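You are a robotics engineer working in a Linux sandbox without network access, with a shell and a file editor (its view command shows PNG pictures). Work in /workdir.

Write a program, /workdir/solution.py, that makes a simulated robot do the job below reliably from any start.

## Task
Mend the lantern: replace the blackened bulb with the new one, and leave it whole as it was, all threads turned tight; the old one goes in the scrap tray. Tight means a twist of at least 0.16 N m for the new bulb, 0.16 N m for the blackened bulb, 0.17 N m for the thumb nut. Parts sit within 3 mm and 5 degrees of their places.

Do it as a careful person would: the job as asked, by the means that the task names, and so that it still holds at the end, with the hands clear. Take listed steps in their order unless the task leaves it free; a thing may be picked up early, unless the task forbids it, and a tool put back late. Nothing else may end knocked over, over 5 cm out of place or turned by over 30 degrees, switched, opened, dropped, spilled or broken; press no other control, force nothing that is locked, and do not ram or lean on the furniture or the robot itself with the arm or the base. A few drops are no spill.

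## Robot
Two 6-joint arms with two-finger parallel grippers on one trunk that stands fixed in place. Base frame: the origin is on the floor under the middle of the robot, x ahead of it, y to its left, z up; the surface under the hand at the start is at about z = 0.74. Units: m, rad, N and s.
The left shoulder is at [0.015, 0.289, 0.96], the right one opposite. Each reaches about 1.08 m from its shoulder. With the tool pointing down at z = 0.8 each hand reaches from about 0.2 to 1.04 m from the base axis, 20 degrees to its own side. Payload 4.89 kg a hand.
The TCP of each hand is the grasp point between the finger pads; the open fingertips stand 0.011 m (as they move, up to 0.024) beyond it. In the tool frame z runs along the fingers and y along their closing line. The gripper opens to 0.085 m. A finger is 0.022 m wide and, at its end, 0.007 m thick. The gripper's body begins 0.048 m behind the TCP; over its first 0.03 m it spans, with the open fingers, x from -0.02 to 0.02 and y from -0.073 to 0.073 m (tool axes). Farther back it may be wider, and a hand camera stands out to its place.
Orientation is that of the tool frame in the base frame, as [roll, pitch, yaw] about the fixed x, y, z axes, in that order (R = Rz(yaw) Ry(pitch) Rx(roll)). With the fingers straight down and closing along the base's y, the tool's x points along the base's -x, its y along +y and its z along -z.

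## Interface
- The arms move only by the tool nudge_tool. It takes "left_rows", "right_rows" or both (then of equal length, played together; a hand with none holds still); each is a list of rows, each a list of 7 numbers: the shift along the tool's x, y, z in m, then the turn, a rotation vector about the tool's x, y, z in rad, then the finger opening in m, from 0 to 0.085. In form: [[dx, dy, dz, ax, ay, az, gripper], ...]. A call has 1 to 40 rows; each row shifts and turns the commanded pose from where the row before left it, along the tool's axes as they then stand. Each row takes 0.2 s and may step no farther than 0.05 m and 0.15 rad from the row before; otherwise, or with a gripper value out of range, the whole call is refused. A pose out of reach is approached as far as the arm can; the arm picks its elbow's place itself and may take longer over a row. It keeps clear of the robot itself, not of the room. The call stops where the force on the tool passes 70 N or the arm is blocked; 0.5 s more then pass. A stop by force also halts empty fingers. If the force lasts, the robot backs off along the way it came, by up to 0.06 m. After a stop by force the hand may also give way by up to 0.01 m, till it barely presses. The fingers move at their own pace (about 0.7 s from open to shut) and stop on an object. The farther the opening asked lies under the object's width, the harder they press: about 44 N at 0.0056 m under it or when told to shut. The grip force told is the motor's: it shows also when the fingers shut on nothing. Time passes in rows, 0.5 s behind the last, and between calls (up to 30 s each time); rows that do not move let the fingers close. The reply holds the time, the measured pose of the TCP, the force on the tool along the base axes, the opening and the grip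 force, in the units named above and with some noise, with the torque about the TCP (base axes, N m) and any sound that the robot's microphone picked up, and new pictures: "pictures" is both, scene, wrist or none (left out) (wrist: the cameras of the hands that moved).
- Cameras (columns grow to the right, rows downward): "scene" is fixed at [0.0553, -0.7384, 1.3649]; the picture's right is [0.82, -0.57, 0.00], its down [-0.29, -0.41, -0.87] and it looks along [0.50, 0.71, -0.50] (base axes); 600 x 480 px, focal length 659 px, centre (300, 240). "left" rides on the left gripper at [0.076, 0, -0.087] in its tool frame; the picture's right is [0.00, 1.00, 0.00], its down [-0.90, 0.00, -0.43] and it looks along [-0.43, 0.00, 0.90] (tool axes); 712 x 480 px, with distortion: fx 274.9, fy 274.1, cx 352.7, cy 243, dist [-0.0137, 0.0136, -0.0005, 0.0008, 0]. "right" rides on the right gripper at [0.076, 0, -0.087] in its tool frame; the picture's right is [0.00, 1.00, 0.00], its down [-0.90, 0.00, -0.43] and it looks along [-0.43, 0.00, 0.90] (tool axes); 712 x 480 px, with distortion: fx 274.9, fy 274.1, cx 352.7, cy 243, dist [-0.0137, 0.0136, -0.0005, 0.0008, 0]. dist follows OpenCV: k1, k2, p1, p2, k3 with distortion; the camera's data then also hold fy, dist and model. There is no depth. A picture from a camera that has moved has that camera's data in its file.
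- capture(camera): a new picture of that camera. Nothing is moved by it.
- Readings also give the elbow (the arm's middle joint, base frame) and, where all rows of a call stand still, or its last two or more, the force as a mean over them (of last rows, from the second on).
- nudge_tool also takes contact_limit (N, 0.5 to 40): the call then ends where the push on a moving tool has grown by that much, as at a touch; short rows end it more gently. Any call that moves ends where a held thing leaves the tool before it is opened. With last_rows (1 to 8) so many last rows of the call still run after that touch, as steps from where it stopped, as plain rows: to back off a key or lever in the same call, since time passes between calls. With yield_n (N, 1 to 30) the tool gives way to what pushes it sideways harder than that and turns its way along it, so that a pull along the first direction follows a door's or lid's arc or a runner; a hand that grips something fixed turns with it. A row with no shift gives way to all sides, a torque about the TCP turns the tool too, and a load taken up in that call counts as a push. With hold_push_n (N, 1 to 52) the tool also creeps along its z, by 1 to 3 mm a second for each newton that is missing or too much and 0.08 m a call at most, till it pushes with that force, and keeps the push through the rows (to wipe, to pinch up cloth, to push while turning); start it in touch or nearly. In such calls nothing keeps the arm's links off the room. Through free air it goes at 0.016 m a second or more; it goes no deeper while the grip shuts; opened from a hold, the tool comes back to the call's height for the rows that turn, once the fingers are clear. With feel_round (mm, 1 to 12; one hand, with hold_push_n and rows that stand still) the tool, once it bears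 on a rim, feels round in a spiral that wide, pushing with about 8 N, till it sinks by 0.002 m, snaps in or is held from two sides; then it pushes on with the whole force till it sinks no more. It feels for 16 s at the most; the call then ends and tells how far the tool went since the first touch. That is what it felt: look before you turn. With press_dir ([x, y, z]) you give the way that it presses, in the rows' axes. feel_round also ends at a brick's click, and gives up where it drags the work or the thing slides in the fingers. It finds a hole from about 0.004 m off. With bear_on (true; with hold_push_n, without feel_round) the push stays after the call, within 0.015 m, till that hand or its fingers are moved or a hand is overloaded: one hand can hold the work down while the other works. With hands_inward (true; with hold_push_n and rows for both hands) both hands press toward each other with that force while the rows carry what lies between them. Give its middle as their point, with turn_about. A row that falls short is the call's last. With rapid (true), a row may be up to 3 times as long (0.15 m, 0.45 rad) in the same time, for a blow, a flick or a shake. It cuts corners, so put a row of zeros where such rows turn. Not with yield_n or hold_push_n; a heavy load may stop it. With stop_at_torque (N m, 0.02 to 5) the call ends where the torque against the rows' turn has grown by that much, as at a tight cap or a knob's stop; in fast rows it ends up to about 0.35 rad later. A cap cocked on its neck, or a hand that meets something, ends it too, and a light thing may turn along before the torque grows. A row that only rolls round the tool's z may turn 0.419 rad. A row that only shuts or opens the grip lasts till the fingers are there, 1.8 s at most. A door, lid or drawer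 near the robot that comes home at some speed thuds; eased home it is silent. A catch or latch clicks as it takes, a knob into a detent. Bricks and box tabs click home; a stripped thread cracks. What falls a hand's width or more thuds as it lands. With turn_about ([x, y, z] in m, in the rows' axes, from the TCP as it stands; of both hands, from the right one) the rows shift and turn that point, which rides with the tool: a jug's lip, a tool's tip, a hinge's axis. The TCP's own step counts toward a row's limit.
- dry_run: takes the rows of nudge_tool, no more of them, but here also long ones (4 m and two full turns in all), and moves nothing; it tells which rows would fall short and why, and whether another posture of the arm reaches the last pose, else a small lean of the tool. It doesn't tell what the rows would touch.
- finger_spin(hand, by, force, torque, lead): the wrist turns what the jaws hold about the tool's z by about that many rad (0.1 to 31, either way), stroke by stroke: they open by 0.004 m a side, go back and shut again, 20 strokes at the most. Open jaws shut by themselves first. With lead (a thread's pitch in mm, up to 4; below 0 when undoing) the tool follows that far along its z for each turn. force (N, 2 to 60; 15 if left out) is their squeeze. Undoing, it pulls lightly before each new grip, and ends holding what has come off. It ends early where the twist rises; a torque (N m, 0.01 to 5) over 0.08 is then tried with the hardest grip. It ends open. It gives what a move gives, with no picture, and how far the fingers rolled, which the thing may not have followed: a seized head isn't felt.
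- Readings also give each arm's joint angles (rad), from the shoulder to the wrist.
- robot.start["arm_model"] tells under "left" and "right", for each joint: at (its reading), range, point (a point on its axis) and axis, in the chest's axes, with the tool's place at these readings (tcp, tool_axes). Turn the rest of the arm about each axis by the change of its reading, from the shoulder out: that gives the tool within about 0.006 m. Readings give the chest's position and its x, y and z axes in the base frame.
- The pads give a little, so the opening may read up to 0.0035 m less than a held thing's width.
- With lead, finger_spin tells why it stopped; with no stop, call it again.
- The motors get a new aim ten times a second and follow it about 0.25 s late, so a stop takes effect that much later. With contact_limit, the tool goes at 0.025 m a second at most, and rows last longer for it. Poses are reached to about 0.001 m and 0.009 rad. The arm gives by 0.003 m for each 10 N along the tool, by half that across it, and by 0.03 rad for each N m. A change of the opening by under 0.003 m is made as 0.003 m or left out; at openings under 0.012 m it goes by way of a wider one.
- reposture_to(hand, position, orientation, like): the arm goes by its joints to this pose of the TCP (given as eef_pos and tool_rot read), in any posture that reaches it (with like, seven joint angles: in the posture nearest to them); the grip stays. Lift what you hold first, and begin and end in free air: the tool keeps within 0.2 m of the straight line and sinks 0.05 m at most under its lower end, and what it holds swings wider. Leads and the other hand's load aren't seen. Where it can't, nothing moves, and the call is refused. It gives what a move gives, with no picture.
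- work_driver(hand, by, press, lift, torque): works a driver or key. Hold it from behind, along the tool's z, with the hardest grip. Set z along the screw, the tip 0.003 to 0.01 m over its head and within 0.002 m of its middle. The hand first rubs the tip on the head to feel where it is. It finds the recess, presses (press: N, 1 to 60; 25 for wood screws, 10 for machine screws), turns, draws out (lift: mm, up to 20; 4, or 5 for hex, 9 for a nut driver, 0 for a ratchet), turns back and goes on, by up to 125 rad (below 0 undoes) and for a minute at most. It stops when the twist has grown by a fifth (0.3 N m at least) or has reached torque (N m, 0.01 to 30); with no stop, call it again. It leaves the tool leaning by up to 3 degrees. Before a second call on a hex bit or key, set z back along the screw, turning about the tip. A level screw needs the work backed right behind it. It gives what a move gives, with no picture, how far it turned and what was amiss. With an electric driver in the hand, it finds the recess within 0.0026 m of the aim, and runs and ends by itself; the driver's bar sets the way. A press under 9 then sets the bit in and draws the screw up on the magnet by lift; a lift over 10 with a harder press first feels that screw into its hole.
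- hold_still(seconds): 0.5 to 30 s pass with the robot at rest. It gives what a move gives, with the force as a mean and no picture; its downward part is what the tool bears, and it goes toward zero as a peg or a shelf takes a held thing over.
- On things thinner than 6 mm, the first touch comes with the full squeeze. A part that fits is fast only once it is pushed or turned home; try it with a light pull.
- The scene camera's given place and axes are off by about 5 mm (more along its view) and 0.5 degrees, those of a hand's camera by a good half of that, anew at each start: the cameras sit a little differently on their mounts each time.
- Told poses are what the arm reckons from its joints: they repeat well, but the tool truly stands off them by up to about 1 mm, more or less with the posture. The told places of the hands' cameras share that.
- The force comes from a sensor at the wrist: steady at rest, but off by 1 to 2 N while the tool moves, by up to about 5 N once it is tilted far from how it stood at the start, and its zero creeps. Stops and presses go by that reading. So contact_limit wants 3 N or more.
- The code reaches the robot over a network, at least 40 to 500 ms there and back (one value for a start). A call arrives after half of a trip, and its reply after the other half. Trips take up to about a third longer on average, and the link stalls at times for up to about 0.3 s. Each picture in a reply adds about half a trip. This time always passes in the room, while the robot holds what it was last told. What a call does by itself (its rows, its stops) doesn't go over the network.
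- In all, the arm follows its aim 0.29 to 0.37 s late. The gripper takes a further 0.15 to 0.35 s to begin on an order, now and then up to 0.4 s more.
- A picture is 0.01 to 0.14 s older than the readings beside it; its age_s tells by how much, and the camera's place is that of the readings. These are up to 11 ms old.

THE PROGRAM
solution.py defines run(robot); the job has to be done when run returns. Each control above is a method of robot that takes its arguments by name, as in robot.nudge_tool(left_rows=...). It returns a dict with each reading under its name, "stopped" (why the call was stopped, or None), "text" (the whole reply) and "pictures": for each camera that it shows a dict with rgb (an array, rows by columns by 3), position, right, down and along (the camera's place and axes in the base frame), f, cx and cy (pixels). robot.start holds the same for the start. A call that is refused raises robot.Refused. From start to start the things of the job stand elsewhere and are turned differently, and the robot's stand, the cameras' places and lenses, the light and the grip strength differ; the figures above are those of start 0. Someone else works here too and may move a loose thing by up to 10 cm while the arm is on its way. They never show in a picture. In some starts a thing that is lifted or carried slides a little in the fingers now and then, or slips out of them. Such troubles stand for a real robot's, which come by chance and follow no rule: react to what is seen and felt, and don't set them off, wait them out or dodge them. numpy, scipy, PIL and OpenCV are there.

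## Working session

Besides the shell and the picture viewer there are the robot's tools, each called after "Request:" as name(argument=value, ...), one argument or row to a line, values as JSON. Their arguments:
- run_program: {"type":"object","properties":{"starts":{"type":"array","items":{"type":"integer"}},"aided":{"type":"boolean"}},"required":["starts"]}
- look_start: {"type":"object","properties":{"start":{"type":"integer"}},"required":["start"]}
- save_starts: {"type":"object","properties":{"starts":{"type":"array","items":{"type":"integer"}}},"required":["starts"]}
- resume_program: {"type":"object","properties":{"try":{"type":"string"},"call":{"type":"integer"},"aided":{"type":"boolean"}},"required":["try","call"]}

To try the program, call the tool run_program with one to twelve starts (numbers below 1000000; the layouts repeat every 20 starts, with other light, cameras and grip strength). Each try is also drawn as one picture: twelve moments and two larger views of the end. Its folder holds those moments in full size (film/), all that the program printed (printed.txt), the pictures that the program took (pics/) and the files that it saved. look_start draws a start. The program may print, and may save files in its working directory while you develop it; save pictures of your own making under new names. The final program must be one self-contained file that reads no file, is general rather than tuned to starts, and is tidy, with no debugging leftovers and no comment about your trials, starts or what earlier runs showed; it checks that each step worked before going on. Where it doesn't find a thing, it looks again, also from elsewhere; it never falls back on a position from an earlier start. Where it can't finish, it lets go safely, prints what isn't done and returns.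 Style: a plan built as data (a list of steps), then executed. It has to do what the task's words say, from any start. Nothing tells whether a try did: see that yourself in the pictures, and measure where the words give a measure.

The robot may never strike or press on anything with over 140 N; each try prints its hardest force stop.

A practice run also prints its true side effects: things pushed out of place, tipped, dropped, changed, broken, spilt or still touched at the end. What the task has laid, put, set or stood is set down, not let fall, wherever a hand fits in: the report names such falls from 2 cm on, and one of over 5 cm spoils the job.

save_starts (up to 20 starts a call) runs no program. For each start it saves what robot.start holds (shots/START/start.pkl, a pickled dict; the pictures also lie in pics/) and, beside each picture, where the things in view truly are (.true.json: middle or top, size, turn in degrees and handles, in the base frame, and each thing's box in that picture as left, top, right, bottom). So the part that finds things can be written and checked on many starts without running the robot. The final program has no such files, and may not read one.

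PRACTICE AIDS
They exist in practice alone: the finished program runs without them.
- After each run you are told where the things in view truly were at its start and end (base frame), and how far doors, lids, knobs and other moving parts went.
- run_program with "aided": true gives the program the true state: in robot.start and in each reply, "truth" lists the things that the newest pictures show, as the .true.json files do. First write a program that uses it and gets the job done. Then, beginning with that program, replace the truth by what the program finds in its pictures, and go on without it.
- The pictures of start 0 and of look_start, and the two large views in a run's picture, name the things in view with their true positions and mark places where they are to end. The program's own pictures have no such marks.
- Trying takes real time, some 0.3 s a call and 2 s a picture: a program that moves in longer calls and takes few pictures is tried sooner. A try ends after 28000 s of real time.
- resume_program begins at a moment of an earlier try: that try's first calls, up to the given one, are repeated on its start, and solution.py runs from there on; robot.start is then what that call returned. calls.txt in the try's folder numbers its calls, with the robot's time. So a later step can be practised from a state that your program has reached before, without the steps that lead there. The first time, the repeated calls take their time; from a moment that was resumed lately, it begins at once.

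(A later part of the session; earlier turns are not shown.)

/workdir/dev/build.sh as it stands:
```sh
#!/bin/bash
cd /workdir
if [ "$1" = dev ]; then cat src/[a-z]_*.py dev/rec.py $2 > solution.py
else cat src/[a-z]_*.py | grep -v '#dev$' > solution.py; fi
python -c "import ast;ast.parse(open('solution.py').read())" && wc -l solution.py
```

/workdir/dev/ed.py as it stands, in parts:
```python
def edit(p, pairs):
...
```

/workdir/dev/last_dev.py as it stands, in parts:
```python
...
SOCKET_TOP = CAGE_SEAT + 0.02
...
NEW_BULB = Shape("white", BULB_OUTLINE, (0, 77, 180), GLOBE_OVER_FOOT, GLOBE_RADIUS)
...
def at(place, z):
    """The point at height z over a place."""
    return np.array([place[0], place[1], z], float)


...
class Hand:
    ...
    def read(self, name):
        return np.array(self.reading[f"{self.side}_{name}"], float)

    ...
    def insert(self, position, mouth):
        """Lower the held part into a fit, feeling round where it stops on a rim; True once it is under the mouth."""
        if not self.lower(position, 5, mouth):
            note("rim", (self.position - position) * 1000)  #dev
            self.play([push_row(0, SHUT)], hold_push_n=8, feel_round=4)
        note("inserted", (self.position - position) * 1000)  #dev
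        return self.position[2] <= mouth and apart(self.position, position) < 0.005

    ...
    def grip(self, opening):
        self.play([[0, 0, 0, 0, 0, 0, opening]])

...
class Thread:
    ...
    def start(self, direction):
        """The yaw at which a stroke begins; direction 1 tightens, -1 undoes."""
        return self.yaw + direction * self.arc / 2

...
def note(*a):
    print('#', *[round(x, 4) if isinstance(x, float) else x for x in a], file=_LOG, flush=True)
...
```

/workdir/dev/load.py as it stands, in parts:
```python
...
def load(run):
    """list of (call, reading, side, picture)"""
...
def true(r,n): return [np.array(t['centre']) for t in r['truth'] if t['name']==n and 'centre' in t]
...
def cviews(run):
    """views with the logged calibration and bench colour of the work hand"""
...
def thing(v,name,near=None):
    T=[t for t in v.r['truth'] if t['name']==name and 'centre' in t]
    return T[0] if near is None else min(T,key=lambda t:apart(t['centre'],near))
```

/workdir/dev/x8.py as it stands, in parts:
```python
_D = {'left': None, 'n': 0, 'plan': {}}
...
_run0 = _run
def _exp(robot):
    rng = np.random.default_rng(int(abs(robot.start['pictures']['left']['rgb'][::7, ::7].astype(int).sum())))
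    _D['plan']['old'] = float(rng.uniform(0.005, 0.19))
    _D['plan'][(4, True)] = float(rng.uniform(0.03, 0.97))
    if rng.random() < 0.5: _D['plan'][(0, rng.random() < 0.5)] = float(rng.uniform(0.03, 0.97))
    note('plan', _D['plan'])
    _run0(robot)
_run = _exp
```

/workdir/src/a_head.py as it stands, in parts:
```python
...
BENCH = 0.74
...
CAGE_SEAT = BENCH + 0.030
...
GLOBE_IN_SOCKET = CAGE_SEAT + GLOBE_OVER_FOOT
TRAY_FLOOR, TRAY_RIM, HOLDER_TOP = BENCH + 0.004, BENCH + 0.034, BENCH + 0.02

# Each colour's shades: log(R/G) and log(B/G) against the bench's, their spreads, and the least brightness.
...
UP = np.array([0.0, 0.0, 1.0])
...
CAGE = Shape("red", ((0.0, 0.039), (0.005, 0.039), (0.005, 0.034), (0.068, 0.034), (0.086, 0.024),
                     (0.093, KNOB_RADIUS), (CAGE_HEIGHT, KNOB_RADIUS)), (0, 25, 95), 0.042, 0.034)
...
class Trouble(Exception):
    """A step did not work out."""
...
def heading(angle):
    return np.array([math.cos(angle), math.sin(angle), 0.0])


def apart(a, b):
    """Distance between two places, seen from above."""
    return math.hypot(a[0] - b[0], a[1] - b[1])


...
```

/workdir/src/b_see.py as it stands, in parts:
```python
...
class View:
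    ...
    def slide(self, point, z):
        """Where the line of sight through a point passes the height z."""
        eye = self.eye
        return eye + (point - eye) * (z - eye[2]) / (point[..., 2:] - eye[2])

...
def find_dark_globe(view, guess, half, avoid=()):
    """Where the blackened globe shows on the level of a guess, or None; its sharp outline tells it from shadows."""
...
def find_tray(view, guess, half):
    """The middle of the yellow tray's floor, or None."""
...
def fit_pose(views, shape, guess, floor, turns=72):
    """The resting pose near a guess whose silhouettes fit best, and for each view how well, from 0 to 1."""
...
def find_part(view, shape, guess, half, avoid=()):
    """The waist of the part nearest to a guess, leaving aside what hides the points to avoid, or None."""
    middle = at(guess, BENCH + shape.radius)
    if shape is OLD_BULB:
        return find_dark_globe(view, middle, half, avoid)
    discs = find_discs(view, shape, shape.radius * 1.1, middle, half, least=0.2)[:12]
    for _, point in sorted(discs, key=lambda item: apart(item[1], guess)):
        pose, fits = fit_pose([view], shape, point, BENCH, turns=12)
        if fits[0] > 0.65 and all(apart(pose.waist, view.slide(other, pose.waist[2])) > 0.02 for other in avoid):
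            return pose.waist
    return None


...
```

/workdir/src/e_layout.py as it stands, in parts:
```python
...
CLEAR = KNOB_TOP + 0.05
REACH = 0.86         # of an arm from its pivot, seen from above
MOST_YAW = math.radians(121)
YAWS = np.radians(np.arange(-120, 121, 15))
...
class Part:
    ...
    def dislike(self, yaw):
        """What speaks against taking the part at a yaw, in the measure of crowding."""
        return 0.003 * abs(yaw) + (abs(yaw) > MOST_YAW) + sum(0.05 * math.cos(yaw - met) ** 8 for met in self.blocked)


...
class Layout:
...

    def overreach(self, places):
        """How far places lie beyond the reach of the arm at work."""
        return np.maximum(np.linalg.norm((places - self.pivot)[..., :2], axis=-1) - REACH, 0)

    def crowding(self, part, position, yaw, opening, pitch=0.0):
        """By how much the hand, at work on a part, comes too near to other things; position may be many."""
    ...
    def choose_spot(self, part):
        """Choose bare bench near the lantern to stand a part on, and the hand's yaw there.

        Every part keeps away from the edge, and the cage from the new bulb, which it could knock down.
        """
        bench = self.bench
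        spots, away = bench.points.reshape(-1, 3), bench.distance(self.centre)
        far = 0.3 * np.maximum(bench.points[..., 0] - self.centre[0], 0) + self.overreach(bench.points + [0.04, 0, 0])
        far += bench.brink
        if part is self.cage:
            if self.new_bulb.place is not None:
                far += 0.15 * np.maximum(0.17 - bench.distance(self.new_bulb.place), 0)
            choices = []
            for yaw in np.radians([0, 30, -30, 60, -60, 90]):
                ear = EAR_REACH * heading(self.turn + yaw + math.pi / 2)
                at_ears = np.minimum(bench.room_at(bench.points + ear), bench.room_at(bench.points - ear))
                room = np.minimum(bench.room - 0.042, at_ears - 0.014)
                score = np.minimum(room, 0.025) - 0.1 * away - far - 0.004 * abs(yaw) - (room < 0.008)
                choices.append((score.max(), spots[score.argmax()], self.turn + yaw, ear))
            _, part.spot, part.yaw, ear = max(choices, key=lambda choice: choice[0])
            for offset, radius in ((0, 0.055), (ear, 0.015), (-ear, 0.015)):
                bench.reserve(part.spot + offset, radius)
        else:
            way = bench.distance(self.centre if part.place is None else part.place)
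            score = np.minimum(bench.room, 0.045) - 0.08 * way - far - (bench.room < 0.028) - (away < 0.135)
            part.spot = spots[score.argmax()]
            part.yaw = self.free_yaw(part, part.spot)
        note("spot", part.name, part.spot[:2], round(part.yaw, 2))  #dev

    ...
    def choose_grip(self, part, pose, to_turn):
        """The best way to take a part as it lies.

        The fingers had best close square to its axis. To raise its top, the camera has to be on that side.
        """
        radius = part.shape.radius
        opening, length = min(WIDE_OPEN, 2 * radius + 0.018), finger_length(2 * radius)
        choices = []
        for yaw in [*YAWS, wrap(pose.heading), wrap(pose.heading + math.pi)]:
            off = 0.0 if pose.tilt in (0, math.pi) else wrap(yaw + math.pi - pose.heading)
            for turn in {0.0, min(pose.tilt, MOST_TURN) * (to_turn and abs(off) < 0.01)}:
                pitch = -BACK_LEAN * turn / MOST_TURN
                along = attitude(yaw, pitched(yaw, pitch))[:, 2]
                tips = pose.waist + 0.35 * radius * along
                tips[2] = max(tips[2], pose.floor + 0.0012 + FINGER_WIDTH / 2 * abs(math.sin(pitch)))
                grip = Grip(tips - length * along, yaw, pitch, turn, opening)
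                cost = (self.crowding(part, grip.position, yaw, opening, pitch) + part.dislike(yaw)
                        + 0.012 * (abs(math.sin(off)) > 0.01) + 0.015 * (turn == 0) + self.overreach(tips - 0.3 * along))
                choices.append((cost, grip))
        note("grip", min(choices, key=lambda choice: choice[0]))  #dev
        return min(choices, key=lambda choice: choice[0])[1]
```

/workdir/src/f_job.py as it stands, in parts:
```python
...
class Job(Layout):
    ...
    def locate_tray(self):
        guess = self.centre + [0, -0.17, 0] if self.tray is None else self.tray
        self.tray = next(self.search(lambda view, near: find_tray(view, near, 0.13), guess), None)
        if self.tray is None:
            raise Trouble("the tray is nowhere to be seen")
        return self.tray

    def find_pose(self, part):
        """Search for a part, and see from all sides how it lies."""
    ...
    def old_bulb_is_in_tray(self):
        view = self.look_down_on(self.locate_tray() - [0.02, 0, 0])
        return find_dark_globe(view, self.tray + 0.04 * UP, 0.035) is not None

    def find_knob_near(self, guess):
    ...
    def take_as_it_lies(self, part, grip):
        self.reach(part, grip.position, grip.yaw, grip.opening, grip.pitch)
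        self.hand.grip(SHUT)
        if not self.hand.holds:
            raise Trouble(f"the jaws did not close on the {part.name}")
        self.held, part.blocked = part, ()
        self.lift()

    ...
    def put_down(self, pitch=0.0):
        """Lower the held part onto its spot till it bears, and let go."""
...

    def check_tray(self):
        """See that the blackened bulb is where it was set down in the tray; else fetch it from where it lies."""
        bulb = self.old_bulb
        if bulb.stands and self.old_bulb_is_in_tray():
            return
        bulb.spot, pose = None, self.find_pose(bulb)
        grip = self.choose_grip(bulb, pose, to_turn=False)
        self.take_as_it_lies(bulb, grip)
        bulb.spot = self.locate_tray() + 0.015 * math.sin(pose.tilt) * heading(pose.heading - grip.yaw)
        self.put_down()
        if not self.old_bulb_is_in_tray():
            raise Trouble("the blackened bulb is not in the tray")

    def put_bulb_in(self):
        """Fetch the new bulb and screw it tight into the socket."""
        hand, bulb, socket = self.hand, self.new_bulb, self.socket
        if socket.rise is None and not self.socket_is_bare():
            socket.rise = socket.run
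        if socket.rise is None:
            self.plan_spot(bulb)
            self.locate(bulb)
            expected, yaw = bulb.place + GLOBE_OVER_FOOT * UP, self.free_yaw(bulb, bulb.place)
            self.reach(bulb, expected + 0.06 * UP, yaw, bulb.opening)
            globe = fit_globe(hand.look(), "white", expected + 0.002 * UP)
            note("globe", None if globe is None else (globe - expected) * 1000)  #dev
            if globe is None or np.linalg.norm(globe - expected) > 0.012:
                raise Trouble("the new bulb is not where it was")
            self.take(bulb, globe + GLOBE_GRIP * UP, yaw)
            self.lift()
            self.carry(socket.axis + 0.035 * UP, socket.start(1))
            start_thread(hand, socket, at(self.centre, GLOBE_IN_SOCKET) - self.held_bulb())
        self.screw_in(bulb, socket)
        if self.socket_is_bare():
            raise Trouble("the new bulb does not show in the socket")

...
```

```bash
cd /workdir; cat > /tmp/e1.py <<'EOF'
import sys; sys.path.insert(0,'dev')
from ed import edit
edit('src/a_head.py',[
("TRAY_FLOOR, TRAY_RIM, HOLDER_TOP = BENCH + 0.004, BENCH + 0.034, BENCH + 0.02\n",
 "TRAY_FLOOR, TRAY_RIM, HOLDER_TOP = BENCH + 0.004, BENCH + 0.034, BENCH + 0.02\n"),
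])
edit('src/b_see.py',[
("""    for _, point in sorted(discs, key=lambda item: apart(item[1], guess)):
        pose, fits = fit_pose([view], shape, point, BENCH, turns=12)
        if fits[0] > 0.65 and all(apart(pose.waist, view.slide(other, pose.waist[2])) > 0.02 for other in avoid):
            return pose.waist
    return None
""","""    discs.sort(key=lambda item: apart(item[1], guess))
    for floor, (_, point) in itertools.product((BENCH,) if shape is CAGE else (BENCH, CAGE_SEAT), discs):
        pose, fits = fit_pose([view], shape, view.slide(point, floor + shape.radius), floor, turns=12)
        if fits[0] > 0.65 and all(apart(pose.waist, view.slide(other, pose.waist[2])) > 0.02 for other in avoid):
            return pose.waist
    return None
"""),
])
edit('src/e_layout.py',[
("REACH = 0.86         # of an arm from its pivot, seen from above\n",
 "REACH = 0.84         # of an arm from its pivot, seen from above\nIN_TRAY = 0.056      # a globe is in the tray where it is nearer than this to the tray's middle\n"),
("""    def overreach(self, places):
        \"\"\"How far places lie beyond the reach of the arm at work.\"\"\"
        return np.maximum(np.linalg.norm((places - self.pivot)[..., :2], axis=-1) - REACH, 0)
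""","""    def overreach(self, places, margin=0.0):
        \"\"\"How far places lie beyond the reach of the arm at work, less a margin.\"\"\"
        return np.maximum(np.linalg.norm((places - self.pivot)[..., :2], axis=-1) + margin - REACH, 0)
"""),
("""        far = 0.3 * np.maximum(bench.points[..., 0] - self.centre[0], 0) + self.overreach(bench.points + [0.04, 0, 0])
        far += bench.brink
""","""        far = 0.3 * np.maximum(bench.points[..., 0] - self.centre[0], 0) + bench.brink
        far += self.overreach(bench.points, 0.03) + 0.2 * self.overreach(bench.points, 0.11)
"""),
("""                cost = (self.crowding(part, grip.position, yaw, opening, pitch) + part.dislike(yaw)
                        + 0.012 * (abs(math.sin(off)) > 0.01) + 0.015 * (turn == 0) + self.overreach(tips - 0.3 * along))
                choices.append((cost, grip))
""","""                cost = self.crowding(part, grip.position, yaw, opening, pitch) + self.overreach(tips - 0.3 * along)
                cost += part.dislike(yaw) + 0.012 * (abs(math.sin(off)) > 0.01) + 0.015 * (turn == 0)
                choices.append((cost, grip))
"""),
])
edit('src/f_job.py',[
("""        return find_dark_globe(view, self.tray + 0.04 * UP, 0.035) is not None
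""","""        globe = find_dark_globe(view, self.tray + 0.035 * UP, IN_TRAY)
        return globe is not None and apart(globe, self.tray) < IN_TRAY
"""),
(("    def check_tray(self):","    def put_bulb_in(self):"),
'''    def check_tray(self):
        """See that the blackened bulb is in the tray; else fetch it from where it lies."""
        bulb = self.old_bulb
        pose = None if self.old_bulb_is_in_tray() else self.find_pose(bulb)
        if pose is not None and apart(pose.waist, self.tray) > IN_TRAY:
            bulb.spot, grip = None, self.choose_grip(bulb, pose, to_turn=False)
            self.take_as_it_lies(bulb, grip)
            bulb.spot = self.locate_tray() + 0.015 * math.sin(pose.tilt) * heading(pose.heading - grip.yaw)
            self.put_down()
            if not self.old_bulb_is_in_tray():
                raise Trouble("the blackened bulb is not in the tray")
        bulb.place = self.tray

'''),
])
EOF
cat dev/ed.py; python /tmp/e1.py; grep -n "def check_tray" -A18 src/f_job.py
```

```text
def edit(p, pairs):
    s=open(p).read()
    for a,b in pairs:
        if isinstance(a,tuple):
            assert s.count(a[0])==1,(p,a[0],s.count(a[0]))
            i=s.index(a[0]); j=s.index(a[1],i); s=s[:i]+b+s[j:]
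        else:
            assert s.count(a)==1,(p,a,s.count(a))
            s=s.replace(a,b)
    open(p,'w').write(s)
383:    def check_tray(self):
384-        """See that the blackened bulb is in the tray; else fetch it from where it lies."""
385-        bulb = self.old_bulb
386-        pose = None if self.old_bulb_is_in_tray() else self.find_pose(bulb)
387-        if pose is not None and apart(pose.waist, self.tray) > IN_TRAY:
388-            bulb.spot, grip = None, self.choose_grip(bulb, pose, to_turn=False)
389-            self.take_as_it_lies(bulb, grip)
390-            bulb.spot = self.locate_tray() + 0.015 * math.sin(pose.tilt) * heading(pose.heading - grip.yaw)
391-            self.put_down()
392-            if not self.old_bulb_is_in_tray():
393-                raise Trouble("the blackened bulb is not in the tray")
394-        bulb.place = self.tray
395-
396-    def put_bulb_in(self):
397-        """Fetch the new bulb and screw it tight into the socket."""
398-        hand, bulb, socket = self.hand, self.new_bulb, self.socket
399-        if socket.rise is None and not self.socket_is_bare():
400-            socket.rise = socket.run
401-        if socket.rise is None:
```

```bash
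cd /workdir; cat > dev/t11.py <<'EOF'
exec(open('/workdir/dev/load.py').read())
import os
N=[]; note=lambda *a:N.append(a)
tot={}
for run in sorted(glob.glob('runs/028_*'))+sorted(glob.glob('runs/027_*'))+sorted(glob.glob('runs/026_*')):
    run=os.path.basename(run); V=cviews(run); out=[]
    for n,v in V.items():
        T=[t for t in v.r.get('truth',[]) if 'tray' in t['name'] and 'centre' in t]
        if not T or v.hand.holds or v.tool_position[2]<0.95 or v.tool_position[2]>1.0: continue
        tray=np.array(T[0]['centre'])
        if apart(v.eye,tray)>0.045: continue
        B=[t for t in v.r['truth'] if t['name']=='blackened bulb' and 'centre' in t]
        d=apart(B[0]['centre'],tray) if B else 9
        f=find_tray(v,tray,0.13)
        if f is None: out.append((n,'no tray')); continue
        g=find_dark_globe(v,f+0.035*UP,IN_TRAY); s=N[-1][1]
        says=g is not None and apart(g,f)<IN_TRAY
        key=(d<0.05,says); tot[key]=tot.get(key,0)+1
        if (d<0.05)!=says or (says and s<0.6) or (not says and s>0.35): out.append((n,round(d,3),says,round(s,2),None if g is None else round(apart(g,f),3)))
    if out: print(run,out,flush=True)
print(tot)
EOF
timeout 560 python dev/t11.py
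```

```text
Traceback (most recent call last):
  File "/workdir/dev/t11.py", line 9, in <module>
    if not T or v.hand.holds or v.tool_position[2]<0.95 or v.tool_position[2]>1.0: continue
                ^^^^^^^^^^^^
  File "<string>", line 683, in holds
AttributeError: 'Hand' object has no attribute 'opening'
```

```bash
cd /workdir; cat > dev/t12.py <<'EOF'
exec(open('/workdir/dev/load.py').read())
N=[]; note=lambda *a:N.append(a)
V=cviews('028_start172'); ks=list(V)[-14:]
L=true(list(V.values())[1].r,'caged glass')[0]
for k in ks:
    v=V[k]
    try: th=thing(v,'new bulb')
    except Exception: continue
    t=time.time(); w=find_part(v,NEW_BULB,v.eye,0.13,[at(L,SOCKET_TOP)])
    print(k,round(apart(v.eye,th['centre']),3),np.array(th['centre'])*1000,None if w is None else w*1000,round(time.time()-t,1))
EOF
timeout 560 python dev/t12.py
```

```text
498 0.331 [631.  -2. 807.] None 0.0
504 0.034 [631.  -2. 807.] [625.94  -4.3  792.86] 0.1
506 0.142 [631.  -2. 807.] None 0.1
508 0.008 [631.  -2. 807.] [627.69  -3.17 792.86] 0.1
510 0.121 [631.  -2. 807.] None 0.1
512 0.161 [631.  -2. 807.] [635.51 -23.1  792.86] 0.1
514 0.174 [631.  -2. 807.] None 0.0
516 0.252 [631.  -2. 807.] None 0.0
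518 0.262 [631.  -2. 807.] None 0.0
520 0.094 [631.  -2. 807.] [626.68 -18.99 762.86] 0.1
522 0.042 [631.  -2. 807.] [633.29   2.12 792.86] 0.1
524 0.104 [631.  -2. 807.] [632.73   4.56 792.86] 0.1
526 0.271 [631.  -2. 807.] None 0.0
528 0.329 [631.  -2. 807.] None 0.1
```

```bash
cd /workdir; sed -i 's/v.hand.holds or/v.hand.width<0.08 or/' dev/t11.py; timeout 570 python dev/t11.py; grep -n "DROP\|TROUBLE\|STEP" runs/028_start172/log.txt | tail -22 | cut -c1-150
```

```text
028_start164 [(258, 0.035, True, 0.6, 0.024)]
026_start138 [(287, 0.024, True, 0.58, 0.032), (365, 0.024, True, 0.6, 0.034), (413, 0.024, True, 0.59, 0.04), (417, 0.024, True, 0.59, 0.039), (421, 0.024, True, 0.6, 0.039), (451, 0.024, True, 0.6, 0.031), (493, 0.024, True, 0.6, 0.039)]
{(False, False): 93, (True, True): 165}
254:# TROUBLE put the blackened bulb in the tray : test drop
259:# STEP put the blackened bulb in the tray
266:# STEP see that the blackened bulb is in the tray
309:# TROUBLE see that the blackened bulb is in the tray : stopped in row 2 (right hand): the held thing left the tool; the commanded pose is now the 
314:# STEP see that the blackened bulb is in the tray
353:# STEP screw the new bulb in
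389:# DROP at [663. -10. 928.]
390:# TROUBLE screw the new bulb in : test drop
395:# STEP screw the new bulb in
422:# TROUBLE screw the new bulb in : the new bulb is nowhere to be seen
427:# STEP screw the new bulb in
456:# TROUBLE screw the new bulb in : the new bulb is nowhere to be seen
461:# STEP screw the new bulb in
490:# TROUBLE screw the new bulb in : the new bulb is nowhere to be seen
495:# STEP screw the new bulb in
522:# TROUBLE screw the new bulb in : the new bulb is nowhere to be seen
527:# STEP screw the new bulb in
556:# TROUBLE screw the new bulb in : the new bulb is nowhere to be seen
561:# STEP screw the new bulb in
588:# TROUBLE screw the new bulb in : the new bulb is nowhere to be seen
593:# STEP screw the new bulb in
622:# TROUBLE screw the new bulb in : the new bulb is nowhere to be seen
```

```bash
cd /workdir; diff dev/x7.py dev/x8.py; grep -h "^# plan" runs/028_start170/log.txt runs/028_start172/log.txt; python - <<'EOF'
from PIL import Image; import numpy as np,glob
for s in (170,172):
    f=glob.glob(f'/workdir/runs/028_start{s}/pics/000_left.png'); print(f, [int(np.array(Image.open(x).convert('RGB'))[::7,::7].astype(int).sum()) for x in f])
EOF
```

```text
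29a30,37
> 
> _locate_tray = Job.locate_tray
> def _locate_tray2(self):
>     if self.held is self.old_bulb and 'old' in _D['plan']:
>         _D['left'] = _D['plan'].pop('old')
>     try: return _locate_tray(self)
>     finally: _D['left'] = None
> Job.locate_tray = _locate_tray2
33,36c41,43
<     # parts: 0 cage, 1 2 nuts, 3 old bulb, 4 new bulb; True = on the way to the lantern
<     keys = [(0, False), (1, False), (2, False), (3, False), (4, True), (0, True), (1, True), (2, True)]
<     for i in rng.choice(8, 3, replace=False, p=np.array([1, .6, .6, 1.3, 1.5, 1.5, .8, .8]) / 8.1):
<         _D['plan'][keys[i]] = float(rng.uniform(0.03, 0.97))
---
>     _D['plan']['old'] = float(rng.uniform(0.005, 0.19))
>     _D['plan'][(4, True)] = float(rng.uniform(0.03, 0.97))
>     if rng.random() < 0.5: _D['plan'][(0, rng.random() < 0.5)] = float(rng.uniform(0.03, 0.97))
# plan {'old': 0.1826602452664316, (4, True): 0.6068993936766561}
# plan {'old': 0.10705104180781741, (4, True): 0.7130522649907288, (0, True): 0.6464876464677007}
['/workdir/runs/028_start170/pics/000_left.png'] [2749993]
['/workdir/runs/028_start172/pics/000_left.png'] [2580051]
```

```bash
cd /workdir; python - <<'EOF'
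s=open('dev/x8.py').read()
i=s.index("def _exp(robot):")
s=s[:i]+'''def _exp(robot):
    seed = int(abs(robot.start['pictures']['left']['rgb'][::7, ::7].astype(int).sum()))
    rng = np.random.default_rng(seed)
    if seed in (2749993, 2580051):
        _D['plan']['old'] = float(rng.uniform(0.005, 0.19))
        _D['plan'][(4, True)] = float(rng.uniform(0.03, 0.97))
    else:
        keys = [(0, False), (1, False), (2, False), (0, True), (1, True), (2, True)]
        for i in rng.choice(6, 3, replace=False):
            _D['plan'][keys[i]] = float(rng.uniform(0.03, 0.97))
    note('plan', _D['plan'])
    _run0(robot)
_run = _exp
'''
open('dev/x9.py','w').write(s)
EOF
dev/build.sh; python dev/lint.py; dev/build.sh dev dev/x9.py
```

```text
1571 solution.py
unused ['run']
unused methods []
unknown attrs ['HALF', 'STEP']
long lines []
1700 solution.py
```

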